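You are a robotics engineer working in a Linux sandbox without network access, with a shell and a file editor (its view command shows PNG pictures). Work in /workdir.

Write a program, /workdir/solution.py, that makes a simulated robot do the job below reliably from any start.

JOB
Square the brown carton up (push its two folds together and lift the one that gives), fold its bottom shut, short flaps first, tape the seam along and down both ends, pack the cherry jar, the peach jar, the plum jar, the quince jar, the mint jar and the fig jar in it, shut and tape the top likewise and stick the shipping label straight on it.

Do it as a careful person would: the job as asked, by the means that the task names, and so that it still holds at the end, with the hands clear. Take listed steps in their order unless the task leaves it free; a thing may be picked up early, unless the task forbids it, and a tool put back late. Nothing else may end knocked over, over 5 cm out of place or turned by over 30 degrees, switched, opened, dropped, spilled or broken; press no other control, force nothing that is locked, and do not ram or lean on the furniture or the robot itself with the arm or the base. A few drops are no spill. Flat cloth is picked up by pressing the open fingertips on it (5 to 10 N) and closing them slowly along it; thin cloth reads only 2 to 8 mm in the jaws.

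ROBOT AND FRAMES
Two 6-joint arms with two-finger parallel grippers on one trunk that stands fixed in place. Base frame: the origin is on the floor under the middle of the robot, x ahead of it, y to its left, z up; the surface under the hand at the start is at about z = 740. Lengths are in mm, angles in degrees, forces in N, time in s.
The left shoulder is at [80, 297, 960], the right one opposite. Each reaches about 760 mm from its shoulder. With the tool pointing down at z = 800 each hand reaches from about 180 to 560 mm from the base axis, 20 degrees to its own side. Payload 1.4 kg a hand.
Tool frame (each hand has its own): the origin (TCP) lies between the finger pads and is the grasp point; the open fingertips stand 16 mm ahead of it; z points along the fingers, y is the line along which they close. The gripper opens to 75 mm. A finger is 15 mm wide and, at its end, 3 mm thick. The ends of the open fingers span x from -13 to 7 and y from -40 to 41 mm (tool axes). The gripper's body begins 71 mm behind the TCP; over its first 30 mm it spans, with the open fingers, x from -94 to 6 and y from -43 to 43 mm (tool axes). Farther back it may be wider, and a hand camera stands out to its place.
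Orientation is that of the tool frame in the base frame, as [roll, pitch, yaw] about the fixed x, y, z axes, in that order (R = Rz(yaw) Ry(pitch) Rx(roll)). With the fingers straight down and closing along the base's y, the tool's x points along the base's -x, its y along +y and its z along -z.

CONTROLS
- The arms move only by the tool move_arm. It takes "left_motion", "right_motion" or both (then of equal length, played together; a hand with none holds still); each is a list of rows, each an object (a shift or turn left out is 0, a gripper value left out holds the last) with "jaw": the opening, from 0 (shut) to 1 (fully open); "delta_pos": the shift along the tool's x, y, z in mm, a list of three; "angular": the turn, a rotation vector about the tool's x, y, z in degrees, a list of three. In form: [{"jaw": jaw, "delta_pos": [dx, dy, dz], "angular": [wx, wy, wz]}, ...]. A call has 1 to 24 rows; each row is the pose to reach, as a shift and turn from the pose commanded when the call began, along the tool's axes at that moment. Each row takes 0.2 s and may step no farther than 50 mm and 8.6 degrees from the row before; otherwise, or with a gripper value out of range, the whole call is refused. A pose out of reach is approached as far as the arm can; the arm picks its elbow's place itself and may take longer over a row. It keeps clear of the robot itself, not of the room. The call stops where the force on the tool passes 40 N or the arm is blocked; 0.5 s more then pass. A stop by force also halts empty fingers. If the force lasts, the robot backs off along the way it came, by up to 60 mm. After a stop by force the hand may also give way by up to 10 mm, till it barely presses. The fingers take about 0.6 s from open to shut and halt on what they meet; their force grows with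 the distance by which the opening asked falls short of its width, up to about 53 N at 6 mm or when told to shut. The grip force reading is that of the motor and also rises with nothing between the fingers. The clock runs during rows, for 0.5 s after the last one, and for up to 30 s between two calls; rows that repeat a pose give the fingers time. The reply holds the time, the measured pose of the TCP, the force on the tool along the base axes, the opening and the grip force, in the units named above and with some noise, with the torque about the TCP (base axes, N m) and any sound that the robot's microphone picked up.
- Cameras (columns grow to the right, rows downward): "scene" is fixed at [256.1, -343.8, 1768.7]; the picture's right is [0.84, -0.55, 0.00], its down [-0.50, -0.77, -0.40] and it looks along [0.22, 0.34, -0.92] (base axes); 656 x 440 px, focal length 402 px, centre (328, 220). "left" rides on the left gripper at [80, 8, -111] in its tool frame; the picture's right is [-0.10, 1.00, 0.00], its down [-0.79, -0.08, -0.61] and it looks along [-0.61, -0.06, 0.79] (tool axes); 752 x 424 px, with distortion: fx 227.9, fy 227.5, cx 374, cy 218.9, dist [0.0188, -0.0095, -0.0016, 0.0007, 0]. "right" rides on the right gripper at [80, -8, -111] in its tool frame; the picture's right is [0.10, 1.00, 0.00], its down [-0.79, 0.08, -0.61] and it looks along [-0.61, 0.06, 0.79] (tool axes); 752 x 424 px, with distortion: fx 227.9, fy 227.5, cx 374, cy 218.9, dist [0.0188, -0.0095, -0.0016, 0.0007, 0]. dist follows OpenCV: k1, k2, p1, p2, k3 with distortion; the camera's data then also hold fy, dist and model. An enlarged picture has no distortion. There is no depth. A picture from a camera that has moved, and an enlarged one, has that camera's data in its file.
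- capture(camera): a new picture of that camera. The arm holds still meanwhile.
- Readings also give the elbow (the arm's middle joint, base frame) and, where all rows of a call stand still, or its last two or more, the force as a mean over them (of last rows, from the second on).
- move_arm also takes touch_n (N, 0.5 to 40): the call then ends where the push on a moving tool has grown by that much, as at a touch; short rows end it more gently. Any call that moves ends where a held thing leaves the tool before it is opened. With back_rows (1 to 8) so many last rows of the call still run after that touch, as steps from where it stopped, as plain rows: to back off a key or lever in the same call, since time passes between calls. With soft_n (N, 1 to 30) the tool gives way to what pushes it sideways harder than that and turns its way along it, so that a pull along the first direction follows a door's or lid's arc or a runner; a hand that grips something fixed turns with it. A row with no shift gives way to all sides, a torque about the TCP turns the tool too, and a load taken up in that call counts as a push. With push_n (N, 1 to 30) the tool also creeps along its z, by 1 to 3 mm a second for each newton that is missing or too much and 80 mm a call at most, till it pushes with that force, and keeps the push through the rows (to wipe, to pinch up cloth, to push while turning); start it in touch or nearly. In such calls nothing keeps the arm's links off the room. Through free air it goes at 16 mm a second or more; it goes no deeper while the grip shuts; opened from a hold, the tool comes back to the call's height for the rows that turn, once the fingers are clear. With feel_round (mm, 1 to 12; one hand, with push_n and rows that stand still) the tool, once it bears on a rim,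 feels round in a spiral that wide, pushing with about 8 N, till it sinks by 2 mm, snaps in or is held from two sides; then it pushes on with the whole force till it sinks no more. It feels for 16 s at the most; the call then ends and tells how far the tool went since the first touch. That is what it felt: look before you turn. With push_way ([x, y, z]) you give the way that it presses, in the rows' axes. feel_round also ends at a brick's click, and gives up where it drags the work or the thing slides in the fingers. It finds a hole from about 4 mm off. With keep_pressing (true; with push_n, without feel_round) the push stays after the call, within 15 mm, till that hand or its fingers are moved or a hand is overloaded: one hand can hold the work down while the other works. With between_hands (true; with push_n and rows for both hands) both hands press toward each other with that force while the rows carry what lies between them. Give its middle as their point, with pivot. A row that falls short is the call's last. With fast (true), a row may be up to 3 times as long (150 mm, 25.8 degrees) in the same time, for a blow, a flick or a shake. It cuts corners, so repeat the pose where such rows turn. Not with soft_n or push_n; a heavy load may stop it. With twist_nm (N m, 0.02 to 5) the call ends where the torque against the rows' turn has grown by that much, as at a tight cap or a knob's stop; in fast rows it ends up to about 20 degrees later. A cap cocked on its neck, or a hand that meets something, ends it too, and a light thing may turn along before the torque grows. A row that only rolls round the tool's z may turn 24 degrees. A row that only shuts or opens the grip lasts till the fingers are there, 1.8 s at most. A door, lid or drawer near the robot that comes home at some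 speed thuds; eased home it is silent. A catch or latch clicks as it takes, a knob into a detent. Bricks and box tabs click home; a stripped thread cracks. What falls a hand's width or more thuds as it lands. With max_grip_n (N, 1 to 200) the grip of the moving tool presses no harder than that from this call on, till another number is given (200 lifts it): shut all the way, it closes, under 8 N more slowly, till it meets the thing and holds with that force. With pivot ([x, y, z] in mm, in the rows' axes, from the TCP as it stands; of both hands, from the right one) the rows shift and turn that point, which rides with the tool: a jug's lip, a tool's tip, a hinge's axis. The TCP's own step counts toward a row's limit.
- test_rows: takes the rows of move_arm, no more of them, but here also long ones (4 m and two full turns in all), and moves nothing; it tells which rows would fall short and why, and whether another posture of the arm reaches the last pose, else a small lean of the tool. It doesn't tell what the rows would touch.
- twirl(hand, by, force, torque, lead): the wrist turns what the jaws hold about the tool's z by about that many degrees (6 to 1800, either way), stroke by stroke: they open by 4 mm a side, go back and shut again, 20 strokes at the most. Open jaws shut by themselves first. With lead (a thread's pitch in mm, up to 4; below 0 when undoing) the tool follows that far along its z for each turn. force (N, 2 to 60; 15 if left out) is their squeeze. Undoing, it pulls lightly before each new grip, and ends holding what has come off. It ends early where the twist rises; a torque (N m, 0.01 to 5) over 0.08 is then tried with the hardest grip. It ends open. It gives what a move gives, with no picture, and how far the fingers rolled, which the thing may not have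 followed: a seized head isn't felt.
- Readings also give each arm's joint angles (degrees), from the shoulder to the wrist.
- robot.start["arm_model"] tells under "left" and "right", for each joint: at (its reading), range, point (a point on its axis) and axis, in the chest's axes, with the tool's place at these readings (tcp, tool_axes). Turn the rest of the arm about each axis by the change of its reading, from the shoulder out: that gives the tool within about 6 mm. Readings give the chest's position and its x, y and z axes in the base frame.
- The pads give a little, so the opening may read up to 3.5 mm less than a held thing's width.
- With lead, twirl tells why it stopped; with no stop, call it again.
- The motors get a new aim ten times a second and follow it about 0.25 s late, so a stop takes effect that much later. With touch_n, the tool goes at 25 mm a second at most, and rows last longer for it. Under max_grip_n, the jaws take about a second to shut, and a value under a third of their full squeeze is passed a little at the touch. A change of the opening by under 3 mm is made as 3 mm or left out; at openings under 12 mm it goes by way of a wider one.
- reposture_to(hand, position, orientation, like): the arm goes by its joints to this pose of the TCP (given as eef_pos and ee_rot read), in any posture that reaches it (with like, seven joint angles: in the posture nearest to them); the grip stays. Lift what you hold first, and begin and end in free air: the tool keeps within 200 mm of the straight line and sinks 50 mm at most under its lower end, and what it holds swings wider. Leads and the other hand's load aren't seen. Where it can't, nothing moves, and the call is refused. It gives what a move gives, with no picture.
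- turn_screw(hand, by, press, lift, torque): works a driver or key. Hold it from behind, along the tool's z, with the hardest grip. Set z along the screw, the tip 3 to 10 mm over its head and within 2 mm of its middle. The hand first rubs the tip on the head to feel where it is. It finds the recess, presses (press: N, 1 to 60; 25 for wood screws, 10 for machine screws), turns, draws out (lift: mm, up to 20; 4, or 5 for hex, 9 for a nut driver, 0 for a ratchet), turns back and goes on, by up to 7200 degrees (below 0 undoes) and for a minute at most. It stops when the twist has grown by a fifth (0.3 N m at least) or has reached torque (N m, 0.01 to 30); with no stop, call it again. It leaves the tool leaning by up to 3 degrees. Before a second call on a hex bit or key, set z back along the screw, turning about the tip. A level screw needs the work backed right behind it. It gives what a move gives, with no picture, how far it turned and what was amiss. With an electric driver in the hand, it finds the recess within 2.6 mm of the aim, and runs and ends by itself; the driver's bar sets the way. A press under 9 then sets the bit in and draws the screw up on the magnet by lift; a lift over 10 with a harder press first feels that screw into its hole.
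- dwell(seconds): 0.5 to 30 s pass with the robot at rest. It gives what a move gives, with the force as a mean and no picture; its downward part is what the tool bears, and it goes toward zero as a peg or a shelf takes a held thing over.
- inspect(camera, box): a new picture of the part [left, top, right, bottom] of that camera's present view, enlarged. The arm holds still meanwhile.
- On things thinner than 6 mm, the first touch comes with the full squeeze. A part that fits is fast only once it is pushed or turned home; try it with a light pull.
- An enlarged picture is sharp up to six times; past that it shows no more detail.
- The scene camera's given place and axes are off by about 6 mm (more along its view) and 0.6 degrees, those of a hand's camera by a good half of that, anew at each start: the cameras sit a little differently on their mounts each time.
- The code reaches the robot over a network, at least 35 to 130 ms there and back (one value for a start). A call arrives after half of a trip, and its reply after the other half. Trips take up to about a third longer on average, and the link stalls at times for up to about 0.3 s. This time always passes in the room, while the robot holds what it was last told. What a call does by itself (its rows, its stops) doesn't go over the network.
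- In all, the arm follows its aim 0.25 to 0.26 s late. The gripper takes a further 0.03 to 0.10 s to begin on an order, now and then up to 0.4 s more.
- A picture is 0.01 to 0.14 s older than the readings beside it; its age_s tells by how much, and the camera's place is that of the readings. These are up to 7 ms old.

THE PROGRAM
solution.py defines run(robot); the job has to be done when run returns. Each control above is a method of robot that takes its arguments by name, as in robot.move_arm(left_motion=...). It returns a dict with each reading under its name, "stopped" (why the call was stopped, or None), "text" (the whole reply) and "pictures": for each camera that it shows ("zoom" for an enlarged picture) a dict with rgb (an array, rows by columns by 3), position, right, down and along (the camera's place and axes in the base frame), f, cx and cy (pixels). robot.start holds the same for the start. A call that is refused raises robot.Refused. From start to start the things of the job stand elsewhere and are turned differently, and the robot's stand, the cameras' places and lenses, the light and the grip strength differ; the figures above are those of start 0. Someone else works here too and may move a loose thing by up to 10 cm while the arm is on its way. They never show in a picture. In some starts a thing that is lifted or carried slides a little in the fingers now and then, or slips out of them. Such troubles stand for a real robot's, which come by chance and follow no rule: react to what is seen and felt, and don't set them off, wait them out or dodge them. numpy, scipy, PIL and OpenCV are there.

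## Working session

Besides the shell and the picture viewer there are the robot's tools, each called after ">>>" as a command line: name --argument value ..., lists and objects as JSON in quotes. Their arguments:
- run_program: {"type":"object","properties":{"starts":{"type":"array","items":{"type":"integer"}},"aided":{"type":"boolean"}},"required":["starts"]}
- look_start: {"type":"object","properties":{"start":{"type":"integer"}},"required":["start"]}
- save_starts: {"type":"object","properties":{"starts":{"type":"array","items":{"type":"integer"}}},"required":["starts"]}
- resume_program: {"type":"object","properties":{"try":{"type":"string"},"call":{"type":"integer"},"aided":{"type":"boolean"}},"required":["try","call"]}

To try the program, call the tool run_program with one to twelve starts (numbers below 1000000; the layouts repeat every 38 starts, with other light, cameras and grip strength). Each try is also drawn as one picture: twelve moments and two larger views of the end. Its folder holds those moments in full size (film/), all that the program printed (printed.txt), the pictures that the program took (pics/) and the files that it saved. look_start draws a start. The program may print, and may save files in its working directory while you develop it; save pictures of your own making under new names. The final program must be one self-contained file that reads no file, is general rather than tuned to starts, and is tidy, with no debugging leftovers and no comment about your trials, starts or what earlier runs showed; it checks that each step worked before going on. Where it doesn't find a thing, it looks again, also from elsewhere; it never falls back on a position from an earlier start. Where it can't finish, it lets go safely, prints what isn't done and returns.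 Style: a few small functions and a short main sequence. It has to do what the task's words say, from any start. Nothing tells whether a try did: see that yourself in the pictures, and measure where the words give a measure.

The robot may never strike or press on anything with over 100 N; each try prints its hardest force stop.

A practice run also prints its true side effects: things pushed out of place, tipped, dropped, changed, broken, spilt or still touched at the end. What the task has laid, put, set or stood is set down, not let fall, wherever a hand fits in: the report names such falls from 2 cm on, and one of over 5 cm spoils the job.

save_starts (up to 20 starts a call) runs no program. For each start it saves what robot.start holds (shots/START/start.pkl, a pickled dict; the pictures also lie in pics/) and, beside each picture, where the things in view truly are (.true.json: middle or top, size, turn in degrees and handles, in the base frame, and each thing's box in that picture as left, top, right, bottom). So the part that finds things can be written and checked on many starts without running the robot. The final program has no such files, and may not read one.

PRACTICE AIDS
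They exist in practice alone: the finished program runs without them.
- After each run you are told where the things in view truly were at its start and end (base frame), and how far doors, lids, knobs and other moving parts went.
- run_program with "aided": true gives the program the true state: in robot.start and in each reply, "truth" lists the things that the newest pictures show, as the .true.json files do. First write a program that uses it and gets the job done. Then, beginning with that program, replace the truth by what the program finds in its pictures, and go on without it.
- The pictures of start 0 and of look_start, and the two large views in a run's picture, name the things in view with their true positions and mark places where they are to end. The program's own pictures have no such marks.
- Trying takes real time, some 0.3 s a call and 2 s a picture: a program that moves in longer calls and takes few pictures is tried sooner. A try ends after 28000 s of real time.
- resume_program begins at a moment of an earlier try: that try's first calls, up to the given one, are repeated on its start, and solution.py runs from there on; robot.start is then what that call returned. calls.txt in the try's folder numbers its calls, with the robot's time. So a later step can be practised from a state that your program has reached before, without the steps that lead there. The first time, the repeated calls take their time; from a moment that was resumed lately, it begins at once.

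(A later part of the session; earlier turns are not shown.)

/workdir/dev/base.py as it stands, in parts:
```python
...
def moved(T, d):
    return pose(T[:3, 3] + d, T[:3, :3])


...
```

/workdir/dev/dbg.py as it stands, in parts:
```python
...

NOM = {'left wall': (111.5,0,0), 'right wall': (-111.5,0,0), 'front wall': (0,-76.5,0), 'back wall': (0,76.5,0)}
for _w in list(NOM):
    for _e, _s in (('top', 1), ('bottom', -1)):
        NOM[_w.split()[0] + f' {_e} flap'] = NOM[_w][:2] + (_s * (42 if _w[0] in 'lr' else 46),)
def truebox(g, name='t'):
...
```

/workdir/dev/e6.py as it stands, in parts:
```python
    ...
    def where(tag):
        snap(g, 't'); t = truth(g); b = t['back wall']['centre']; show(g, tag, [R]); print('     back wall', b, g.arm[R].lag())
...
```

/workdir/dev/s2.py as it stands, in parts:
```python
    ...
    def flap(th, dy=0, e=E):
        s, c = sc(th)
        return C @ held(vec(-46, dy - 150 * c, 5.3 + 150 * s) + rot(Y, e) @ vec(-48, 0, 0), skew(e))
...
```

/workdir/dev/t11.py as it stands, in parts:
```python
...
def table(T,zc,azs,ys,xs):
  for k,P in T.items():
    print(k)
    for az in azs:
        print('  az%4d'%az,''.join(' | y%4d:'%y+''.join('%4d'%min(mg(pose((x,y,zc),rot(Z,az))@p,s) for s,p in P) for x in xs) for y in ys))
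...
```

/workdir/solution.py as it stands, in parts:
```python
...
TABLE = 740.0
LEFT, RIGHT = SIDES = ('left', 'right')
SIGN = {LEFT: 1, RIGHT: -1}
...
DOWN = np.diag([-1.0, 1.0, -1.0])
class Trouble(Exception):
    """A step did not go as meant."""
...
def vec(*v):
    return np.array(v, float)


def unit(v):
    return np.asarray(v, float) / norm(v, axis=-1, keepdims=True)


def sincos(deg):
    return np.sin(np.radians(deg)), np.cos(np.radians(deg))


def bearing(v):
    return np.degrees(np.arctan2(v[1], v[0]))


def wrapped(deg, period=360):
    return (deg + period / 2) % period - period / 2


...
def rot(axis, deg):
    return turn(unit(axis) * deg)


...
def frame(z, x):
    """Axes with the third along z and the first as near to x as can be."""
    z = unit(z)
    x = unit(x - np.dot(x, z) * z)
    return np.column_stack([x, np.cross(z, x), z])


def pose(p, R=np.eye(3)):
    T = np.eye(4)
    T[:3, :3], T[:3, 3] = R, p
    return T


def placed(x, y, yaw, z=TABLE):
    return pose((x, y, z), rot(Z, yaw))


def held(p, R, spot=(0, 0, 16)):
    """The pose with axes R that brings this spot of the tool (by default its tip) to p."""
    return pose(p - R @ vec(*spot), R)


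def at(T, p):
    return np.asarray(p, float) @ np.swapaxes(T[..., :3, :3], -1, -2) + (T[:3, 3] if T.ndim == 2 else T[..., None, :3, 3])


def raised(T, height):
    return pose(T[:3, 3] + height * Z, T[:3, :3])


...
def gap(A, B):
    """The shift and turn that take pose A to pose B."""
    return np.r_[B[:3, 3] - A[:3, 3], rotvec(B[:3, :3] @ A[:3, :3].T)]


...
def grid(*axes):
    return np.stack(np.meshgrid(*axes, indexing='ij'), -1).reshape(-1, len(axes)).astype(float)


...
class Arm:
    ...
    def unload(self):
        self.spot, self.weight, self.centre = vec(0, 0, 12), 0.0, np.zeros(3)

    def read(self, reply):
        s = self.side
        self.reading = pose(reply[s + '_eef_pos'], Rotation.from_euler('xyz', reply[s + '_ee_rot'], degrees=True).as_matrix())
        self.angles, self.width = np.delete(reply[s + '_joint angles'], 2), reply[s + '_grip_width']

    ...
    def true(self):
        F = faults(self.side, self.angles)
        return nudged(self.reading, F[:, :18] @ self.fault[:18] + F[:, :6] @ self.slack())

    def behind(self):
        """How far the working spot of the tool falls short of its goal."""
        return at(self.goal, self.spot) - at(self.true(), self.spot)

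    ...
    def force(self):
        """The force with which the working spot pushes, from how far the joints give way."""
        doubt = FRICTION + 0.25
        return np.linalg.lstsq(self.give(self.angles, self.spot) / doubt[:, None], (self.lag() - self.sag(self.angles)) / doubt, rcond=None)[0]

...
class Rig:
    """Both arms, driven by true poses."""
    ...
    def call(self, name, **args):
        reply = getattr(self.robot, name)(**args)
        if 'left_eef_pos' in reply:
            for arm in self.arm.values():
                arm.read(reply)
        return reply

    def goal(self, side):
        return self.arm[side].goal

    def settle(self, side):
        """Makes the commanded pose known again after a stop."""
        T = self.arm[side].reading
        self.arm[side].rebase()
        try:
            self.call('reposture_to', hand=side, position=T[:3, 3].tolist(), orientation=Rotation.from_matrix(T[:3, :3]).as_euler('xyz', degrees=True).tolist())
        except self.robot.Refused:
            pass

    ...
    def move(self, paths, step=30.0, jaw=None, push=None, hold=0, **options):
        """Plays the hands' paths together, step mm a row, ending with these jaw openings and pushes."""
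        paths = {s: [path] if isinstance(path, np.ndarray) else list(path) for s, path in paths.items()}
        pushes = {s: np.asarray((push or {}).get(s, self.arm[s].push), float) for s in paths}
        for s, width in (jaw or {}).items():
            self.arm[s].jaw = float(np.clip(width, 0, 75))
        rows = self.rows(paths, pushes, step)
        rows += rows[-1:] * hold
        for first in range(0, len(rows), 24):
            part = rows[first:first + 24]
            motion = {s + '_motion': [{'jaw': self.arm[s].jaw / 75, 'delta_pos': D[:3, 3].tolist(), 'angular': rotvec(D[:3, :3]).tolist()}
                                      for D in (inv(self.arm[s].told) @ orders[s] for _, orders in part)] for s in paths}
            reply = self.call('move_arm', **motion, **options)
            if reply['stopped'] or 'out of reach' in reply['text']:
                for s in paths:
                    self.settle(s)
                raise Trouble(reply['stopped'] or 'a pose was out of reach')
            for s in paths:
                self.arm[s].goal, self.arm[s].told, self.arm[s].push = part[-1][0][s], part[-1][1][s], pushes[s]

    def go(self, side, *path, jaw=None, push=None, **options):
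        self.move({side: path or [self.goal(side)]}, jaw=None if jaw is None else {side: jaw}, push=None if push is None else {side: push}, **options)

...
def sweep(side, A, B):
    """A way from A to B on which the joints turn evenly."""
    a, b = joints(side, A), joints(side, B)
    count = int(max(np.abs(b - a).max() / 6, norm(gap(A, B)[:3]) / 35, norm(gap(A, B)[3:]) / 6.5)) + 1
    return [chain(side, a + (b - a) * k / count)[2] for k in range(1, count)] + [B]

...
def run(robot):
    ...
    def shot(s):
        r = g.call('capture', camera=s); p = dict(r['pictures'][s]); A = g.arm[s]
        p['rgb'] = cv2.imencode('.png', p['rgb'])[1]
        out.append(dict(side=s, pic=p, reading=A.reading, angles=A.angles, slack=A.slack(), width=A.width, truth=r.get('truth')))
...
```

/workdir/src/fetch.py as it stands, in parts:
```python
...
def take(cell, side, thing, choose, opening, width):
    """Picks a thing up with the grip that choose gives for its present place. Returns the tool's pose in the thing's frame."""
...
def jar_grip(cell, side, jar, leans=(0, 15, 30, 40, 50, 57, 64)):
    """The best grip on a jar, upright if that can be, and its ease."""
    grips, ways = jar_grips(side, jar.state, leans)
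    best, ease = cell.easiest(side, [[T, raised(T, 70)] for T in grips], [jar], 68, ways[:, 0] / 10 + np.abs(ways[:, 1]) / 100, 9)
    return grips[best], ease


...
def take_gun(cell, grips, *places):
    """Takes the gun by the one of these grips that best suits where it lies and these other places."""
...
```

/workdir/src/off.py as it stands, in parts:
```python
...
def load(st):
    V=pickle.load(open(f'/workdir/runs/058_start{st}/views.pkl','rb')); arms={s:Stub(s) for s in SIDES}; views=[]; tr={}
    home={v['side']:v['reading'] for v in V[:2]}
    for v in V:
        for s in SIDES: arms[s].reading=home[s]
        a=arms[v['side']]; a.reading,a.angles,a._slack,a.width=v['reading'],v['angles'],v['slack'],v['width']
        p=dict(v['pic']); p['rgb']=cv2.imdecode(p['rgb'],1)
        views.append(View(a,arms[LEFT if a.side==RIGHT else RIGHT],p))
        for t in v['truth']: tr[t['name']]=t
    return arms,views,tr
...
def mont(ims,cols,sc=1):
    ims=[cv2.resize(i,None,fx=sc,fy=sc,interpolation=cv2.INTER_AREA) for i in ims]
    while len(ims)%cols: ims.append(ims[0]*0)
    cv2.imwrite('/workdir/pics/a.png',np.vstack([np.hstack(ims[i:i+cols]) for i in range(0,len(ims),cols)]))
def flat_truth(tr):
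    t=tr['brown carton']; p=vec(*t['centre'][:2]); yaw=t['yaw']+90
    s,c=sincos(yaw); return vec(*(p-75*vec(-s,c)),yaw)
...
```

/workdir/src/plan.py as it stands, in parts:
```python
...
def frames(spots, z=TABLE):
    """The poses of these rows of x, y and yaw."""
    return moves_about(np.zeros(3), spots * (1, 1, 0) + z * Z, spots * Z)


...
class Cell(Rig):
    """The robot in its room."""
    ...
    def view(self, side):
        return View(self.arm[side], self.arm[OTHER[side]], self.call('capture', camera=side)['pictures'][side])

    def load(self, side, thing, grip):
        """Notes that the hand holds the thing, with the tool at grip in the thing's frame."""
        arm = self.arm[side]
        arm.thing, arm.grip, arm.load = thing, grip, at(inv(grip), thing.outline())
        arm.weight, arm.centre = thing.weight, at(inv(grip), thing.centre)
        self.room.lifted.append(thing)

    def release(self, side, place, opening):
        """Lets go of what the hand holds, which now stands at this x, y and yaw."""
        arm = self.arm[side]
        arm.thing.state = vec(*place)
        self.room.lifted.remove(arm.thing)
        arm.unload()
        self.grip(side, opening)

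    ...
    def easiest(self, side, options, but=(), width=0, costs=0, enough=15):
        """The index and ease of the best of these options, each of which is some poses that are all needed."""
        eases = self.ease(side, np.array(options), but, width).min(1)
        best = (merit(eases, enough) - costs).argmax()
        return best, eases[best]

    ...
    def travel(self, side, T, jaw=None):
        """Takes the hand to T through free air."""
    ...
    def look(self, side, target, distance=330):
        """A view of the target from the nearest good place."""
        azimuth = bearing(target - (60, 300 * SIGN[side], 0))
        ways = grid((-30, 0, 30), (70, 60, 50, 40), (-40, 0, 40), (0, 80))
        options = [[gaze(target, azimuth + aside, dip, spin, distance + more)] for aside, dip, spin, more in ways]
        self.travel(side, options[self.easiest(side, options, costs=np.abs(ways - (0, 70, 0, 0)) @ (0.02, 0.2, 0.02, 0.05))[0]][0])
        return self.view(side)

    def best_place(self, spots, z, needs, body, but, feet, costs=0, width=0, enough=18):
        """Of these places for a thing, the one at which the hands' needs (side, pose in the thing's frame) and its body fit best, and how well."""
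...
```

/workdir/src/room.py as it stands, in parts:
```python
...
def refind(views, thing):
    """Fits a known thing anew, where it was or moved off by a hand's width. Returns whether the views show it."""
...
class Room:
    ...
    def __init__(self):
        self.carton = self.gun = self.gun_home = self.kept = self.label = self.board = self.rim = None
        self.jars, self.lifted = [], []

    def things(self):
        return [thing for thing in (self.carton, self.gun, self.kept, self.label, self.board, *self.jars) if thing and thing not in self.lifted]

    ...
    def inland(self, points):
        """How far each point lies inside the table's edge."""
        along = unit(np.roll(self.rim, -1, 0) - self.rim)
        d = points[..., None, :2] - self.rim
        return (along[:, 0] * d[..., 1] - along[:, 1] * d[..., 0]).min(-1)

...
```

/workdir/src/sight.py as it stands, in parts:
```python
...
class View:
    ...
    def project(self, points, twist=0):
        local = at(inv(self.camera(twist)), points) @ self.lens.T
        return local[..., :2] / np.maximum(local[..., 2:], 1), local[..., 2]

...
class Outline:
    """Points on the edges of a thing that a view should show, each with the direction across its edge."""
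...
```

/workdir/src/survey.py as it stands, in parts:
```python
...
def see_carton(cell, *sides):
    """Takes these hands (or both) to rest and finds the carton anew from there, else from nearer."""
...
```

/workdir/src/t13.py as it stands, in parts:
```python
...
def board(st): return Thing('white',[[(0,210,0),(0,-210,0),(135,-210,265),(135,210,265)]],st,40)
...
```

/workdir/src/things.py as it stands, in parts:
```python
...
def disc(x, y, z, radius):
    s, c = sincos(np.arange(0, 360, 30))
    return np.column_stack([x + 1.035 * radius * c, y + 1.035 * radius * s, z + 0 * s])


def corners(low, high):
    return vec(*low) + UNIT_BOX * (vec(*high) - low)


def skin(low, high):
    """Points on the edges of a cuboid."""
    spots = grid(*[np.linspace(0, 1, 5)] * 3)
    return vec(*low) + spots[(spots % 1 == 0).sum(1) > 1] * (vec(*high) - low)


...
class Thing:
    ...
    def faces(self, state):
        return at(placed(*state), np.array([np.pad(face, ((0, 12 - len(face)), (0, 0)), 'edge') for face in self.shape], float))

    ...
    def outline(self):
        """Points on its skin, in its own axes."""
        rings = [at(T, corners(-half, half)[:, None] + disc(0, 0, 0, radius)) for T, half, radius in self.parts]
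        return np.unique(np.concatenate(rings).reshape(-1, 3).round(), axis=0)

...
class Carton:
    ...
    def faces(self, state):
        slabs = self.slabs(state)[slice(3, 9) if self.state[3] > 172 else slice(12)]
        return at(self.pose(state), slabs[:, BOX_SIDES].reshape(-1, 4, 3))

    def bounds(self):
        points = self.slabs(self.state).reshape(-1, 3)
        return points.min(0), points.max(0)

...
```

```bash
cd /workdir/src; export OMP_NUM_THREADS=1
cat > shift.py <<'E'


# ---------------------------------------------------------------- moving the carton

OUT = np.array([-Y, X, Y, -X])
HUG_SPOT = vec(5, 0, 16)


def level(carton):
    """The level frame at the carton's middle that all work on it is given in."""
    return placed(*carton.state[:3], carton.pose()[2, 3])


def shell(carton):
    """Points on the carton in its level frame, and on the ground that it needs to turn on."""
    points = skin(*carton.bounds()) @ carton.axes.T
    return np.vstack([points, disc(0, 0, points[:, 2].min(), min(norm(points[:, :2], axis=1).max(), 135))])


def drags():
    """Holds with a fingertip of each hand pressed on the flat carton."""
    return [{side: pose((0, 0, 0), rot(Z, a)) @ held((0, k * min(108 / (abs(sincos(a)[0]) + 0.01), 140), 4), rot(X, -22 * k) @ rot(Y, -lean) @ DOWN)
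             for side, k in SIGN.items()} for a in (-60, -40, -20, 0, 20, 40) for lean in (10, 30)]


def pinches(carton):
    """Holds on one of the long flaps that stand up."""
    return [{side: pose(76.7 * OUT[k] + 88 * Z, rot(Y, -lean) @ DOWN)} for k in (0, 2) if abs(carton.state[4 + k]) < 20 for side in SIDES for lean in (10, 25, 38)]


def hugs(carton, yaws=(0, 90)):
    """Holds between both hands' fingertips on the middle of two walls; the wrists stand back by the swings."""
    return [{side: pose((0, 0, 0), rot(Z, yaw)) @ held(k * (115.5 if yaw else 80.5) * Y, rot(Y, swing) @ frame(-0.72 * k * Y - 0.69 * Z, -X) @ rot(Y, -7), HUG_SPOT)
             for (side, k), swing in zip(SIGN.items(), swings)} for yaw in yaws for swings in ((-62, -40), (-55, -48), (-45, -58), (-35, -35), (-15, -15))]


def drag(cell, hold, path):
    for side, T in hold.items():
        cell.travel(side, raised(path[0] @ T, 30), jaw=0)
    confirm(cell)
    cell.move({side: path[0] @ T for side, T in hold.items()}, step=8, push=dict.fromkeys(hold, -7 * Z))
    cell.move({side: [F @ T for F in path] for side, T in hold.items()}, step=12, hold=2)
    cell.move({side: raised(cell.goal(side), 40) for side in hold}, step=12, push=dict.fromkeys(hold, 0 * Z))


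def carry(cell, hold, path):
    (side, T), = hold.items()
    cell.travel(side, raised(path[0] @ T, 70), jaw=40)
    confirm(cell)
    cell.go(side, path[0] @ T, step=15)
    cell.grip(side, 0)
    cell.go(side, *[raised(F @ T, 3) for F in path], path[-1] @ T, step=15)
    cell.go(side, cell.arm[side].true())
    cell.grip(side, 30)
    cell.go(side, raised(cell.goal(side), 70))


def hug(cell, hold, path):
    outward = {side: unit(at(T, HUG_SPOT)) for side, T in hold.items()}

    def both(places, off=0, force=0, **options):
        cell.move({side: [F @ pose(off * outward[side]) @ T for F in places] for side, T in hold.items()},
                  push={side: -force * places[-1][:3, :3] @ outward[side] for side in hold}, **options)

    for side, T in hold.items():
        cell.travel(side, path[0] @ pose(35 * outward[side]) @ T, jaw=0)
        cell.arm[side].spot = HUG_SPOT
    confirm(cell)
    both(path[:1], 3, step=10)
    both(path[:1] * 4, force=15)
    both(path, force=15, step=15)
    both(path[-1:] * 4)
    both(path[-1:], 35, step=10)
    for arm in cell.arm.values():
        arm.unload()


def carton_place(cell, needs, body, z, feet, spots=None):
    """The best place near the carton's present one for these needs, and its ease."""
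    carton = cell.room.carton
    if spots is None:
        spots = grid(np.arange(270, 600, 15), np.arange(-200, 201, 20), np.arange(-112.5, 38, 7.5))
    costs = norm(spots[:, :2] - carton.state[:2], axis=1) / 80 + np.abs(spots[:, 2] - carton.state[2]) / 30
    return cell.best_place(spots, z, needs, body, [carton], feet, costs)


def footing(carton):
    return 0.9 * corners(*carton.bounds()) @ carton.axes.T


def plan_shift(cell, holds, needs, body, then=()):
    """The hold that takes the carton to the best place for the needs and for these further moves: hold, path and ease."""
    carton, F, plans = cell.room.carton, level(cell.room.carton), []
    for hold in holds:
        first = min(cell.ease(side, np.array([F @ T, raised(F @ T, 50)]), [carton]).min() for side, T in hold.items())
        if first > 1:
            held_needs = [(side, move @ T) for side, T in hold.items() for move in (np.eye(4), pose(50 * Z), *then)]
            place, ease = carton_place(cell, needs + held_needs, body, F[2, 3], footing(carton))
            plans.append((min(ease, first + 6), hold, place))
    if not plans:
        raise Trouble('no hand can move the carton')
    ease, hold, place = max(plans, key=lambda plan: plan[0])
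    return hold, list(frames(np.linspace(carton.state[:3], place, 9), F[2, 3])), ease


def bring(cell, needs, body=np.zeros((0, 3)), enough=7):
    """Moves the carton until the hands' needs, and these points of what they carry, fit where it stands. Returns its level frame."""
    carton = cell.room.carton
    for tries_left in (3, 2, 1, 0):
        ease = carton_place(cell, needs, np.vstack([body, 0 * Z]), level(carton)[2, 3], footing(carton), carton.state[None, :3])[1]
        if ease > enough or not tries_left:
            break
        mover, holds = (drag, drags()) if carton.state[3] > 172 else (carry, pinches(carton)) if pinches(carton) else (hug, hugs(carton))
        hold, path, better = plan_shift(cell, holds, needs, np.vstack([body, shell(carton)]))
        if better < ease + 2 or better < 2 < ease:
            break
        mover(cell, hold, path)
        carton.state[:3] = *path[-1][:2, 3], bearing(path[-1][:3, 0])
        see_carton(cell)
    if ease < 0:
        raise Trouble('there is no room to work on the carton')
    return level(carton)


def resting(F, points):
    """The pose F, raised or lowered until the lowest of these points in it is on the table."""
    return raised(F, TABLE - at(F, points)[:, 2].min())


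def tip_over(cell):
    """Turns the carton a quarter turn away from the robot between both hands."""
    carton = cell.room.carton
    points, height = corners(*carton.bounds()) @ carton.axes.T, level(carton)[2, 3]

    def tumble(share):
        return raised(resting(pose((-50 * share, 0, 0), rot(Y, 90 * share)), points), 4 + 8 * np.sin(np.pi * share) - height)

    body = np.vstack([at(tumble(share), shell(carton)) for share in (0, 0.3, 0.6, 1)])
    hold, path, ease = plan_shift(cell, hugs(carton, (0,)), [], body, [tumble(0.5), tumble(1), raised(tumble(1), 30)])
    if ease < 0:
        raise Trouble('there is no room to turn the carton over')
    path = [path[0]] + [raised(F, 4) for F in path] + [path[-1] @ tumble(share) for share in np.linspace(0.05, 1, 20)] + [raised(path[-1] @ tumble(1), -4)]
    hug(cell, hold, path)
    carton.state[:3], carton.axes = (*path[-1][:2, 3], bearing(path[-1][:3, 1]) - 90), rot(Y, 90) @ carton.axes
    if carton.axes[2, 2] < -0.5:
        carton.axes, carton.state[3:] = np.eye(3), (180 - carton.state[3], *carton.state[[8, 11, 10, 9, 4, 7, 6, 5]])
    see_carton(cell)


def turn_over(cell):
    while cell.room.carton.state[8] < 45:
        tip_over(cell)
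E
cat > square.py <<'E'


# ---------------------------------------------------------------- squaring the carton
# The flat carton's level frame has x along the tube and y toward the fold that lies on the table.

HOOK_JAW, HOOK_BEND = 22, 42


def flap_axes(bend):
    """The tool along the near long flap of the upper wall, when that is bent out this far."""
    return rot(Y, bend) @ rot(Z, 22) @ frame(X, -Y)


def on_flap(rise, bend=HOOK_BEND, radius=32):
    """The fingertips on that flap, this far from its crease, when the short walls have risen by this angle."""
    s, c = sincos(rise)
    return held(vec(-46, 75 - 150 * c, 150 * s - 0.9) - radius * rot(Y, bend) @ X, flap_axes(bend))


def under_flap(x, height):
    """The lower fingertip at this height above the table, at the middle of that flap."""
    return held((x, -75, height - 6.1), flap_axes(HOOK_BEND), (7, HOOK_JAW / 2, 16))


def fold_stop(off=0, height=0):
    return held((-65, 194 + off, height - 6.1), rot(X, -32) @ DOWN)


HOLD_DOWN = held((0, 85, 4), rot(X, -25) @ rot(Y, -10) @ DOWN)


def hook_flap(cell):
    """Holds the flat carton down with the left hand, while the right one gets under the upper flap's overhang, lifts it and pinches it."""
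    F = bring(cell, [(LEFT, HOLD_DOWN), (RIGHT, under_flap(-142, 3)), (RIGHT, under_flap(-142, 40)), (RIGHT, on_flap(2))], enough=3)
    cell.travel(LEFT, raised(F @ HOLD_DOWN, 30), jaw=0)
    cell.travel(RIGHT, F @ under_flap(-142, 40), jaw=HOOK_JAW)
    confirm(cell)
    cell.move({LEFT: F @ HOLD_DOWN, RIGHT: F @ under_flap(-138, 4)}, push={LEFT: -15 * Z}, step=8)
    cell.go(RIGHT, F @ under_flap(-126, 3), step=5)
    cell.go(RIGHT, F @ under_flap(-117, 3), push=6 * F[:3, 0], step=3)
    cell.go(RIGHT, F @ under_flap(-116, 14), step=1.4)
    cell.go(RIGHT, *[F @ under_flap(-46 - 66 * c, 8.7 + 66 * s) for s, c in map(sincos, (12, 20, 28, 36, 44))], push=4 * F[:3, 0], step=5)
    cell.go(RIGHT, F @ on_flap(2) @ pose((0, -HOOK_JAW / 2 + 2, 0)), push=0 * Z, step=6, hold=1)
    cell.go(RIGHT, F @ on_flap(2), jaw=0, step=3, hold=3)
    cell.go(LEFT, raised(F @ HOLD_DOWN, 40), push=0 * Z, step=12)
    return F


def open_tube(cell, F):
    """Pushes the folds together and lifts the one that gives, on past square, so that the walls spring back to it."""
    carton = cell.room.carton
    needs = [(RIGHT, on_flap(rise)) for rise in (2, 45, 90, 120, 152)] + [(LEFT, fold_stop()), (LEFT, fold_stop(25, 40))]
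    place, ease = carton_place(cell, needs, np.vstack([shell(carton), skin((-121, 180, 40), (121, 320, 150))]), F[2, 3], footing(carton))
    cell.travel(LEFT, REST[LEFT])
    path = frames(np.linspace(carton.state[:3], place, 5), F[2, 3])
    cell.go(RIGHT, *path @ on_flap(2), step=15, hold=2)
    F, carton.state[:3] = path[-1], place
    left = F[:3, 1]
    cell.travel(LEFT, F @ fold_stop(12, 30))
    cell.go(LEFT, F @ fold_stop(8, 4), F @ fold_stop(0, 0), push=-8 * Z, step=6)
    shifted = F @ pose(6 * Y)
    cell.go(RIGHT, shifted @ on_flap(2), push=6 * left, step=3)
    cell.go(RIGHT, *[shifted @ on_flap(rise) for rise in range(5, 31, 3)])
    cell.go(RIGHT, *[shifted @ on_flap(rise) for rise in range(35, 106, 5)], push=3 * left - 2 * Z)
    cell.go(RIGHT, shifted @ on_flap(110), push=1 * left - 6 * Z, step=5)
    cell.go(LEFT, F @ fold_stop(30, 10), F @ fold_stop(130, 110), push=0 * Z)
    cell.go(LEFT, *sweep(LEFT, cell.goal(LEFT), REST[LEFT]), step=45)
    cell.go(RIGHT, *[shifted @ on_flap(rise) for rise in range(115, 151, 5)], push=-5 * Z, hold=3)
    cell.go(RIGHT, *[shifted @ on_flap(rise) for rise in range(145, 89, -5)], push=0 * Z)
    return shifted


def stand_up(cell, F):
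    """Tips the open tube, still held by its flap, onto its far end where its short flaps can be folded."""
    carton, lying = cell.room.carton, F @ pose((0, 75, 72.4))
    points = corners((-121.3, -113.5, -78.5), (121.3, 113.5, 78.5))

    def grip(bend):
        return inv(lying) @ F @ on_flap(90, bend)

    upright = pose((0, 0, 0), rot(Z, 90) @ rot(Y, 90))
    needs = SHORT_NEEDS + [(RIGHT, upright @ grip(0)), (RIGHT, raised(upright @ grip(0), 70)), (RIGHT, pose(22 * Z, rot(Z, 90) @ rot(Y, 45)) @ grip(20))]
    start = vec(*lying[:2, 3], bearing(lying[:3, 0]) - 90)
    carton.state = vec(*start, 90, *[0] * 8)
    carton.axes = np.eye(3)
    place, ease = carton_place(cell, needs, shell(carton), level(carton)[2, 3], footing(carton))
    shares = np.linspace(0, 1, 13)[1:]
    path = [resting(placed(*start + share * (place - start)) @ pose((0, 0, 0), rot(Z, 90) @ rot(Y, 90 * share)), points) for share in shares]
    cell.go(RIGHT, *[B @ grip(HOOK_BEND - 54 * share) for B, share in zip(path, shares)], path[-1] @ grip(0), step=15)
    carton.state[:3] = place
    cell.grip(RIGHT, 30)
    cell.go(RIGHT, raised(cell.goal(RIGHT), 70))


def square_up(cell):
    stand_up(cell, open_tube(cell, hook_flap(cell)))
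    see_carton(cell)
E
cat > fold.py <<'E'


# ---------------------------------------------------------------- folding the flaps

def flap_point(k, bend, off, radius):
    """A point this far off the outer face of flap k when it is bent in."""
    s, c = sincos(bend)
    crease = 111.75 * OUT[k] + 42 * Z if k % 2 else 76.75 * OUT[k] + 46 * Z
    return crease + radius * (c * Z - s * OUT[k]) + (CARD / 2 + 1 + off) * (c * OUT[k] + s * Z)


def on_short(k, bend, off=0):
    R = rot(Y, OUT[k, 0] * np.interp(bend, (0, 90, 150), (38, 35, 20))) @ frame(-Z, OUT[k])
    return held(flap_point(k, bend, off, 52), R, (np.interp(bend, (0, 60, 130), (-10, -2, 7)), 0, 16))


def on_long(k, bend, off=0, along=-50):
    return held(flap_point(k, bend, off, 57) + along * X, rot(X, -OUT[k, 1] * np.interp(bend, (0, 90), (28, 32))) @ rot(Y, -31) @ DOWN)


def on_first_long(k, bend, off=0):
    return on_long(k, bend, off, -70)


def across_shorts(height, reach=55):
    """The fingers' sloping edge lying level over the gap between the short flaps."""
    s, c = sincos(40)
    return held((-reach, 20, height), frame(-s * X - c * Z, Z), (-10, 0, 16))


SHORTS, LONGS = {LEFT: 3, RIGHT: 1}, {LEFT: 2, RIGHT: 0}
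SHORT_NEEDS = [(side, T) for side, k in SHORTS.items() for T in (raised(on_short(k, 0, 18), 30), on_short(k, 0, 18), on_short(k, 60), on_short(k, 135))]
LONG_NEEDS = [(side, on_long(k, bend, off)) for side, k in LONGS.items() for bend, off in ((0, 18), (90, 0))]
FIRST_LONG_NEEDS = [(RIGHT, across_shorts(46)), (RIGHT, across_shorts(130, 30)), (LEFT, on_first_long(0, 0, 18)), (LEFT, on_first_long(0, 90))]


def face_flaps(cell, F, finger, flaps):
    """Brings each hand's fingertips to its flap (flaps: side to k) as that stands."""
    bends = cell.room.carton.state[4:8]
    for side, k in flaps.items():
        cell.travel(side, raised(F @ finger(k, bends[k], 18), 30), jaw=0)
    confirm(cell)
    cell.move({side: [F @ finger(k, bends[k], off) for off in (15, 0)] for side, k in flaps.items()}, step=10)


def fold(cell, F, finger, flaps, bends):
    """Folds the flaps in through these bends, pushing harder or softer as the fingertips trail or lead."""
    forces = {side: max(norm(cell.arm[side].push), 3) for side in flaps}
    for bend in bends:
        s, c = sincos(bend)
        ways = {side: F[:3, :3] @ (-c * OUT[k] - s * Z) for side, k in flaps.items()}
        cell.move({side: F @ finger(k, bend) for side, k in flaps.items()}, step=7, push={side: forces[side] * ways[side] for side in flaps})
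        forces = {side: np.clip(forces[side] + 0.4 * cell.arm[side].behind() @ ways[side], 0, 18) for side in flaps}
    if max(cell.arm[side].behind() @ ways[side] for side in flaps) > 15:
        raise Trouble('a flap jams')


def leave_flaps(cell, F, finger, flaps, bend):
    """Gives the creases time to set, then lets the flaps spring back from this bend."""
    cell.call('dwell', seconds=10)
    rest = 0.64 * (bend - 8.5)
    cell.move({side: [F @ finger(k, b) for b in np.linspace(bend, rest, 4)[1:]] + [F @ finger(k, min(rest - 8, 65), 25)] for side, k in flaps.items()},
              step=12, push=dict.fromkeys(flaps, 0 * Z))
    cell.move({side: raised(cell.goal(side), 50) for side in flaps})
    cell.room.carton.state[4:8][list(flaps.values())] = rest


def check_flaps(cell, flaps, least):
    if see_carton(cell).state[4:8][list(flaps)].min() < least:
        raise Trouble('a flap is not folded')


def fold_shorts(cell, F, bend):
    face_flaps(cell, F, on_short, SHORTS)
    fold(cell, F, on_short, SHORTS, np.linspace(cell.room.carton.state[[5, 7]].min(), bend, 14)[1:])
    leave_flaps(cell, F, on_short, SHORTS, bend)


def fold_bottom_shorts(cell):
    """They are pressed far into the empty carton, so that they stay down by themselves."""
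    fold_shorts(cell, bring(cell, SHORT_NEEDS), 138)
    check_flaps(cell, (1, 3), 70)


def fold_bottom_longs(cell):
    F = bring(cell, LONG_NEEDS + TAPE_NEEDS + list(hugs(cell.room.carton)[0].items()), TAPE_BODY)
    face_flaps(cell, F, on_long, LONGS)
    fold(cell, F, on_long, LONGS, np.linspace(cell.room.carton.state[[4, 6]].min(), 90, 10)[1:])
    leave_flaps(cell, F, on_long, LONGS, 90)
    check_flaps(cell, (0, 2), 35)


def fold_top_shorts(cell):
    """They rise again over the jars, so the right hand holds them down until the first long flap is over them."""
    F, first = bring(cell, SHORT_NEEDS + FIRST_LONG_NEEDS), {LEFT: 0}
    fold_shorts(cell, F, 108)
    check_flaps(cell, (1, 3), 45)
    F = level(cell.room.carton)
    cell.travel(RIGHT, F @ across_shorts(135))
    cell.go(RIGHT, F @ across_shorts(72), step=12)
    cell.arm[RIGHT].spot = vec(-50, 0, -18)
    cell.go(RIGHT, F @ across_shorts(46), step=5, push=-8 * Z)
    face_flaps(cell, F, on_first_long, first)
    fold(cell, F, on_first_long, first, (10, 20, 30, 40))
    cell.go(RIGHT, F @ across_shorts(70), F @ across_shorts(135, 30), push=0 * Z, step=12)
    cell.arm[RIGHT].unload()
    cell.rest(RIGHT)
    fold(cell, F, on_first_long, first, (50, 60, 70, 80, 90))
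    leave_flaps(cell, F, on_first_long, first, 90)
    cell.room.carton.state[[5, 7]] = 88
    check_flaps(cell, (0,), 35)


def fold_top_longs(cell):
    """The right hand presses the first one down, and so holds the carton, while the left one folds the second."""
    F = bring(cell, LONG_NEEDS + TAPE_NEEDS, TAPE_BODY)
    face_flaps(cell, F, on_long, LONGS)
    fold(cell, F, on_long, {RIGHT: 0}, np.linspace(cell.room.carton.state[4], 90, 5)[1:])
    cell.go(RIGHT, push=-18 * Z)
    fold(cell, F, on_long, {LEFT: 2}, np.linspace(cell.room.carton.state[6], 90, 10)[1:])
    leave_flaps(cell, F, on_long, LONGS, 90)
    check_flaps(cell, (0, 2), 35)
E
cat > tape.py <<'E'


# ---------------------------------------------------------------- taping

ROLLER, TOP = vec(104.5, -60, 29), 47.7


def gun_at(x, z, slope, y=0):
    """The gun upright over the seam, with its roller's middle here and its handle rising by slope toward the robot."""
    s, c = sincos(slope)
    return held((x, y, z), frame(-Y, vec(c, 0, -s)), ROLLER)


def astride(bend):
    """The open fingers on both long flaps at this bend: pose and opening."""
    point = flap_point(2, bend, 0, 53)
    return held((-50, 0, point[2]), rot(Y, -20) @ DOWN, (-3, 0, 16)), 2 * point[1]


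BESIDE_SEAM = held((-50, 55, TOP), rot(X, -35) @ rot(Y, -15) @ DOWN)
TAPE_WAY = [gun_at(*stop) for stop in ((148, 90, 85), (145, -10, 85), (127, 72, 83), (-105, 63, 75), (-128, 63, 48), (-136, 30, 42), (-128.5, -12, 42), (-150, 110, 70))]
TAPE_NEEDS = [(RIGHT, G @ WORK_GRIP) for G in TAPE_WAY] + [(LEFT, astride(90)[0]), (LEFT, raised(astride(50)[0], 30)), (LEFT, BESIDE_SEAM)]
TAPE_BODY = np.vstack([at(G, Gun().outline()) for G in TAPE_WAY[:3]])


def press_seam(cell, F):
    first = min(cell.room.carton.state[[4, 6]].min(), 60)
    T, opening = astride(first)
    cell.travel(LEFT, raised(F @ T, 30), jaw=opening)
    confirm(cell)
    for bend in np.linspace(first, 90, 4):
        T, opening = astride(bend)
        cell.go(LEFT, F @ T, jaw=opening, push=-0.45 * max(bend - 45, 0) * Z, step=6)
    cell.room.carton.state[4:8] = 90


def draw_tape(cell, F):
    """Rolls up the far end, along the seam and down the near end; the left hand makes way once the tape holds the flaps."""
    def roll(*stops, push=(0, 0), step=5):
        cell.go(RIGHT, *[F @ gun_at(*stop) @ cell.arm[RIGHT].grip for stop in stops], push=F[:3, :3] @ (push[0], 0, push[1]), step=step)

    roll((148, 90, 85), (145, -10, 85), step=25)
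    roll((128, -10, 85), push=(-5, 0), step=4)
    roll((128, 48, 85), push=(-5, 2), step=8)
    roll((127, 71, 83), push=(0, 3))
    roll((104, 67, 83))
    roll((96, 63, 83), push=(0, -8))
    cell.go(LEFT, raised(cell.goal(LEFT), 25), push=0 * Z, step=8)
    cell.go(LEFT, raised(F @ BESIDE_SEAM, 40), jaw=0)
    cell.go(LEFT, F @ BESIDE_SEAM, push=-12 * Z, step=8)
    roll((-105, 63, 75), push=(0, -5), step=10)
    roll((-113, 63, 55), push=(0, -2), step=8)
    roll((-128, 63, 48), (-136, 50, 42), (-136, 30, 42), step=8)
    roll((-128.5, 30, 42), push=(3, 0))
    roll((-128.5, -12, 42), push=(3, 0))
    roll((-140, -5, 45), (-145, 30, 50), (-150, 70, 60), (-150, 110, 70), step=8)
    roll((-100, 130, 70, -60), (-60, 130, 70, -120), step=12)


def tape_seam(cell):
    F = bring(cell, TAPE_NEEDS, TAPE_BODY, 1)
    take_gun(cell, [WORK_GRIP])
    cell.arm[RIGHT].spot = at(inv(cell.arm[RIGHT].grip), ROLLER)
    cell.travel(RIGHT, F @ gun_at(140, 130, 80, -110) @ cell.arm[RIGHT].grip)
    press_seam(cell, F)
    draw_tape(cell, F)
    cell.go(LEFT, raised(F @ BESIDE_SEAM, 50), push=0 * Z, step=12)
    cell.rest(LEFT)
    put(cell, RIGHT, cell.room.gun.state, 55)
    check_flaps(cell, (0, 2), 75)
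E
cat > pack.py <<'E'


# ---------------------------------------------------------------- packing

SLOTS = [(row, end) for row in (1, -1) for end in (1, -1, 0)]


def into_slot(row, end, up=0, back=0):
    """The tool with a jar in a slot. A jar at an end goes in leaning, so that the hand clears the short flap, and rocks upright."""
    return pose((end * (45 - back), 39 * row, up - 39.7 - 4 * (end == 0)), rot(Y, -15 * end)) @ pose((25 * end, 0, 55), frame(-Z, row * Y))


def way_in(row, end):
    over = [pose((35 * end, 39 * row, height), rot(Y, -lean) @ frame(-Z, row * Y)) for height, lean in ((192, 14), (115, 4 + 6 * end))]
    return over + [into_slot(row, end, 25, 12), into_slot(row, end, 8)]


PACK_NEEDS = [(LEFT, T) for slot in SLOTS for T in way_in(*slot)]


def pack_jar(cell, row, end):
    F, room = bring(cell, PACK_NEEDS, enough=2 if cell.room.packed else 7), cell.room
    jar = max(room.jars, key=lambda jar: min(jar_grip(cell, LEFT, jar, (0,))[1], 9) - jar.state[1] / 200)
    take(cell, LEFT, jar, lambda: jar_grip(cell, LEFT, jar, (0,))[0], 68, 49)
    way = [F @ T for T in way_in(row, end)]
    cell.travel(LEFT, way[0])
    confirm(cell)
    cell.go(LEFT, *way[1:], step=15)
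    cell.go(LEFT, F @ into_slot(row, end, -1), step=4)
    cell.release(LEFT, (*at(F, (70 * end, 39 * row, 0))[:2], 0), 73 if end else 57)
    room.jars.remove(jar)
    room.packed.append(jar)
    cell.go(LEFT, F @ into_slot(row, end, 30), step=10)
    cell.go(LEFT, F @ into_slot(row, end, 45, 15), way[1], way[0])
    see_carton(cell)


def pack_jars(cell):
    while cell.room.jars:
        pack_jar(cell, *SLOTS[len(cell.room.packed)])


# ---------------------------------------------------------------- labelling

def nip(x, z, skew, y=0):
    """The fingertips here, pointing along x and 30 degrees down, to hold the label's end by its faces."""
    return held((x, y, z), rot(Y, 30) @ rot(Z, skew) @ frame(X, -Y))


def laying(skew):
    """The way that lays the drooping label on the flap, from its far end on."""
    return [nip(x, TOP + height, skew, -42) for x, height in ((0, 90), (-6, 68), (-22, 45), (-31, 28), (-39, 6))]


def dab(x, height=0):
    return held((x, -38, TOP + height), rot(X, 20) @ rot(Y, -25) @ DOWN)


def peel_label(cell, skew):
    label = cell.room.label
    if not refind([cell.look(RIGHT, at(label.pose(), (0, 0, 75)), 260)], label):
        raise Trouble('the label is not on its feeder')
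    L = label.pose()
    cell.travel(RIGHT, L @ nip(-87, 82, skew), jaw=30)
    cell.go(RIGHT, L @ nip(-40, 75, skew), step=8)
    cell.go(RIGHT, L @ nip(-37, 85, skew), step=4)
    cell.grip(RIGHT, 0)
    cell.go(RIGHT, L @ nip(-35, 115, skew), step=5)
    cell.go(RIGHT, L @ nip(-32, 155, skew), L @ nip(-45, 200, skew), step=10)


def stick_label(cell):
    label, skews = cell.room.label, (-15, 0, 15, 30)
    options = [[label.pose() @ nip(x, z, skew) for x, z in ((-87, 82), (-37, 85), (-32, 155), (-45, 200))] for skew in skews]
    skew = skews[cell.easiest(RIGHT, options, [label], 30, np.abs(vec(*skews) - 25) / 15, 8)[0]]
    F = bring(cell, [(RIGHT, T) for T in laying(skew) + [nip(-100, TOP + 60, skew, -42), dab(38), dab(-38)]], enough=4)
    peel_label(cell, skew)
    way = [F @ T for T in laying(skew)]
    cell.go(RIGHT, *sweep(RIGHT, cell.goal(RIGHT), raised(way[0], 30)), way[0])
    cell.go(RIGHT, *way[1:], step=4)
    cell.go(RIGHT, F @ nip(-41, TOP + 12, skew, -42), jaw=12, hold=2)
    cell.go(RIGHT, F @ nip(-53, TOP + 18, skew, -42), F @ nip(-76, TOP + 26, skew, -42), step=4)
    cell.go(RIGHT, F @ nip(-100, TOP + 60, skew, -42), step=15)
    cell.travel(RIGHT, F @ dab(38, 40), jaw=0)
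    for x in (38, 0, -38):
        cell.go(RIGHT, raised(cell.goal(RIGHT), 15), F @ dab(x, 15), push=0 * Z, step=8)
        cell.go(RIGHT, F @ dab(x), push=-10 * Z, step=4)
    cell.go(RIGHT, F @ dab(-38, 60), push=0 * Z)
    cell.rest()
E
cat >> survey.py <<'E'


def confirm(cell):
    """Makes sure, just before the hands close in, that the carton has not been moved."""
    carton, before = cell.room.carton, cell.room.carton.state
    seen = refind([cell.view(side) for side in SIDES], carton)
    change = carton.state - before
    if seen and (norm(change[:2]) > 12 or abs(change[2]) > 5):
        raise Trouble('the carton was moved')
    carton.state = before
E
cat > main.py <<'E'


# ---------------------------------------------------------------- the job

STEPS = [survey, clear_jars, park_gun, square_up, fold_bottom_shorts, fold_bottom_longs, tape_seam, turn_over,
         pack_jars, fold_top_shorts, fold_top_longs, tape_seam, return_gun, stick_label]


def run(robot):
    cell = Cell(robot)
    for step in STEPS:
        step(cell)
E
sed -i 's/self.jars, self.lifted = \[\], \[\]/self.jars, self.packed, self.lifted = [], [], []/' room.py
cat > dev.py <<'E'

# ======== dev wrapper
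import pickle, base64, sys, traceback, types, zlib, io, time as _time
np.set_printoptions(precision=1, suppress=True, linewidth=220)
_log = []; D = types.SimpleNamespace(n=0, now={}, scene=None, shots=0, cell=None)
def log(*a):
    t = ' '.join(str(x) for x in a)
    for _ in range(3): t = t.replace('. ', ' ').replace('.]', ']').replace('  ', ' ').replace('[ ', '[')
    with open('log.txt', 'a') as f: f.write(t + '\n')
print = log
def truth(): return {t['name'].replace('brown carton ', ''): t for t in D.now.get('truth', [])}
_call = Rig.call
def _c(self, name, **a):
    D.n += 1
    r = _call(self, name, **a)
    D.now.update({k: v for k, v in r.items() if k != 'pictures'})
    if 'heard' in r.get('text', ''):
        h = r['text'][r['text'].index('heard'):].split('\n')[0]
        if 'rip' not in h or 'snap' in h: log(f'   [{D.n}] {h[:90]}')
    if r.get('stopped') or 'out of reach' in r.get('text', ''): log(f'   [{D.n}] STOP', r['stopped'], [l[:200] for l in r['text'].split('\n') if 'reach' in l])
    return r
Rig.call = _c
def show(tag='', sides=SIDES):
    out = f'   [{D.n}] {tag}'
    for s in sides:
        A = D.cell.arm[s]; T = A.true(); d = gap(A.goal, T)
        out += f' | {s[0]} {T[:3,3].round()} off {d[:3].round()} r{d[3:].round()} P{A.force().round()} w{A.width}'
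    log(out)
def snap(name, P=None, r=230, cam='scene'):
    if P is None: p = D.cell.call('capture', camera=cam)['pictures'][cam]
    else:
        sc = D.scene; d = np.asarray(P, float) - sc['position']; z = d @ sc['along']
        u, v, h = sc['cx'] + sc['f'] * (d @ sc['right']) / z, sc['cy'] + sc['f'] * (d @ sc['down']) / z, r * sc['f'] / z
        p = D.cell.call('inspect', camera='scene', box=[int(x) for x in (max(0, u - 1.49 * h), max(0, v - h), min(655, u + 1.49 * h), min(439, v + h))])['pictures']['zoom']
    cv2.imwrite(f'{name}.jpg', p['rgb'][:, :, ::-1])
NOM = {'left wall': (111.5,0,0), 'right wall': (-111.5,0,0), 'front wall': (0,-76.5,0), 'back wall': (0,76.5,0)}
for _w in list(NOM):
    for _e, _s in (('top', 1), ('bottom', -1)): NOM[_w.split()[0] + f' {_e} flap'] = NOM[_w][:2] + (_s * (42 if _w[0] in 'lr' else 46),)
def box(name):
    c = D.cell.room.carton; snap(name, vec(*c.state[:2], 830)); t = truth(); out = ''
    if 'brown carton' in t: t['front wall'] = t['brown carton']
    ks = [k for k in NOM if k in t]
    if len(ks) > 3:
        a = np.array([NOM[k] for k in ks], float); b = np.array([t[k]['pivot' if 'flap' in k else 'centre'] for k in ks])
        Rm = Rotation.align_vectors(b - b.mean(0), a - a.mean(0))[0].as_matrix(); p = b.mean(0) - Rm @ a.mean(0)
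        out = f'true {p.round()} az {wrapped(bearing(Rm[:, 1]) - 90 + 45, 180) - 45:.0f} up {Rm[2, 2]:.2f}'
    log(f'   [{D.n}] {name}', 'est', c.state[:8].round(), out, ' '.join(sorted(''.join(w[0] for w in k.split()) + ':%.0f' % v['now'] for k, v in t.items() if 'now' in v)))
_view = Cell.view
def _v(self, side):
    v = _view(self, side); D.views = (getattr(D, 'views', []) + [v])[-4:]; return v
Cell.view = _v
def dump_views(name):
    for k, v in enumerate(D.views):
        im = np.clip(v.rgb[:, :, ::-1] * np.where(v.clear, 1, .6)[..., None], 0, 255).astype(np.uint8)
        for t in D.cell.room.things():
            o = Outline(v, t, t.state, 7)
            if o.shown.any():
                u, z = v.project(o.points)
                for j in np.flatnonzero(o.shown & (z > 20)): cv2.circle(im, tuple(np.clip(u[j], -9, 2000).round().astype(int).tolist()), 1, (0, 255, 0) if o.rim[j] else (255, 255, 0), -1)
        cv2.imwrite(f'{name}{k}.jpg', im)
class _P(pickle.Pickler):
    def persistent_id(self, o):
        return o.__name__ if isinstance(o, type) and o.__name__ in globals() and globals()[o.__name__] is o and o.__module__ == Cell.__module__ else None
class _U(pickle.Unpickler):
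    def persistent_load(self, n): return globals()[n]
def mark(k):
    f = io.BytesIO(); _P(f).dump(({a: b for a, b in D.cell.__dict__.items() if a != 'robot'}, D.scene, D.n)); open(f'mark{k}.pkl', 'wb').write(f.getvalue())
_best = Cell.best_place
def _b(self, spots, *a, **k):
    r = _best(self, spots, *a, **k); D.plans = getattr(D, 'plans', []) + [(len(spots) == 1, r)]; return r
Cell.best_place = _b
def _wrap(name, before=None, after=None):
    f = globals()[name]
    def g(*a, **k):
        if before: before(*a, **k)
        r = f(*a, **k)
        if after: after(r, *a, **k)
        return r
    g.__name__ = name; globals()[name] = g
_wrap('plan_shift', after=lambda r, *a, **k: log('   shift', list(r[0]), 'to', r[1][-1][:2, 3].round(), round(bearing(r[1][-1][:3, 0])), 'ease %.0f' % r[2]))
_wrap('bring', after=lambda r, *a, **k: log('   at', D.cell.room.carton.state[:3].round(), 'ease %.0f' % [p for p in D.plans if p[0]][-1][1][1]))
_wrap('put', before=lambda cell, side, place, o: log('   put', cell.arm[side].thing.name, side[0], cell.arm[side].thing.state.round(), '->', np.round(place), 'w', cell.arm[side].width))
def run(robot):
    cell = D.cell = Cell(robot); first = 0
    if STATE:
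        first = STATE[0]; st, D.scene, D.n = _U(io.BytesIO(zlib.decompress(base64.b64decode(STATE[1])))).load(); cell.__dict__.update(st)
    else: D.scene = {k: v for k, v in robot.start['pictures']['scene'].items() if k != 'rgb'}
    for k, step in list(enumerate(STEPS))[first:LAST + 1]:
        mark(k); t0 = _time.process_time(); log(f'== {k} {step.__name__} call {D.n} t {D.now.get("time_s", 0):.0f}')
        try:
            step = globals()[step.__name__]
            attempt(cell, step) if 'attempt' in globals() else step(cell)
        except Exception as e:
            log('FAILED', repr(e), ' < '.join(f'{f.name}:{f.lineno}' for f in traceback.extract_tb(sys.exc_info()[2])[:0:-1])); show(); box('fail'); dump_views('v'); mark(99); return
        if k > 2: box(f's{k}')
        if k == 0: r = cell.room; log('   c', r.carton.state[:3].round(), 'b', r.board and r.board.state.round(), 'g', r.gun.state.round(), 'l', r.label.state.round(), 'edge', round(400 - r.inland(vec(400, 0, 0))), [j.state[:2].round().tolist() for j in r.jars])
    mark(LAST + 1); log(f'== {LAST + 1} end call {D.n} t {D.now.get("time_s", 0):.0f}')
E
cat > b.py <<'E'
#!/usr/bin/env python3
"""b.py final | b.py LAST [RUN_startN:step] [extra.py ...]"""
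import sys,base64,zlib,re
P='geo arms sight things room plan survey fetch shift square fold tape pack main'.split()
src=''.join(open(f'/workdir/src/{p}.py').read() for p in P)
if sys.argv[1]!='final':
    st=None; extra=''
    for a in sys.argv[2:]:
        if ':' in a:
            run,k=a.split(':'); st=(int(k),base64.b64encode(zlib.compress(open(f'/workdir/runs/{run}/mark{k}.pkl','rb').read())).decode())
            print(run,re.findall(rf'== {k} \w+ call \d+',open(f'/workdir/runs/{run}/log.txt').read()))
        else: extra+=open('/workdir/src/'+a).read()
    src+=open('/workdir/src/dev.py').read()+f'\nLAST={int(sys.argv[1])}\nSTATE={st!r}\n'+extra
open('/workdir/solution.py','w').write(src); compile(src,'solution.py','exec'); print(src.count('\n'),'lines')
E
chmod +x b.py; cat > m.py <<'E'
#!/usr/bin/env python3
"""m.py cols scale run/name ... (globs) -> pics/a.png"""
import sys,glob,cv2,numpy as np
fs=[f for a in sys.argv[3:] for f in sorted(glob.glob('/workdir/runs/'+a+('' if '.' in a else '.jpg')))]; c=int(sys.argv[1]); s=float(sys.argv[2]); ims=[]
for f in fs:
    i=cv2.imread(f); h,w=int(440*s),int(700*s); k=min(h/i.shape[0],w/i.shape[1]); i=cv2.resize(i,None,fx=k,fy=k,interpolation=cv2.INTER_AREA)[:h,:w]
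    o=np.zeros((h,w,3),np.uint8); o[:i.shape[0],:i.shape[1]]=i; cv2.putText(o,f[14:-4].replace('start',''),(3,13),0,.45,(0,255,255),1); ims.append(o)
while len(ims)%c: ims.append(ims[0]*0)
cv2.imwrite('/workdir/pics/a.png',np.vstack([np.hstack(ims[i:i+c]) for i in range(0,len(ims),c)]))
E
chmod +x m.py; cat > l.sh <<'E'
#!/bin/bash
for d in /workdir/runs/$1*; do echo "#### $(basename $d)"; grep -vE "${2:-^$}" $d/log.txt | cut -c1-${3:-230}; done
E
chmod +x l.sh; ./b.py 3
```

```text
1760 lines
```

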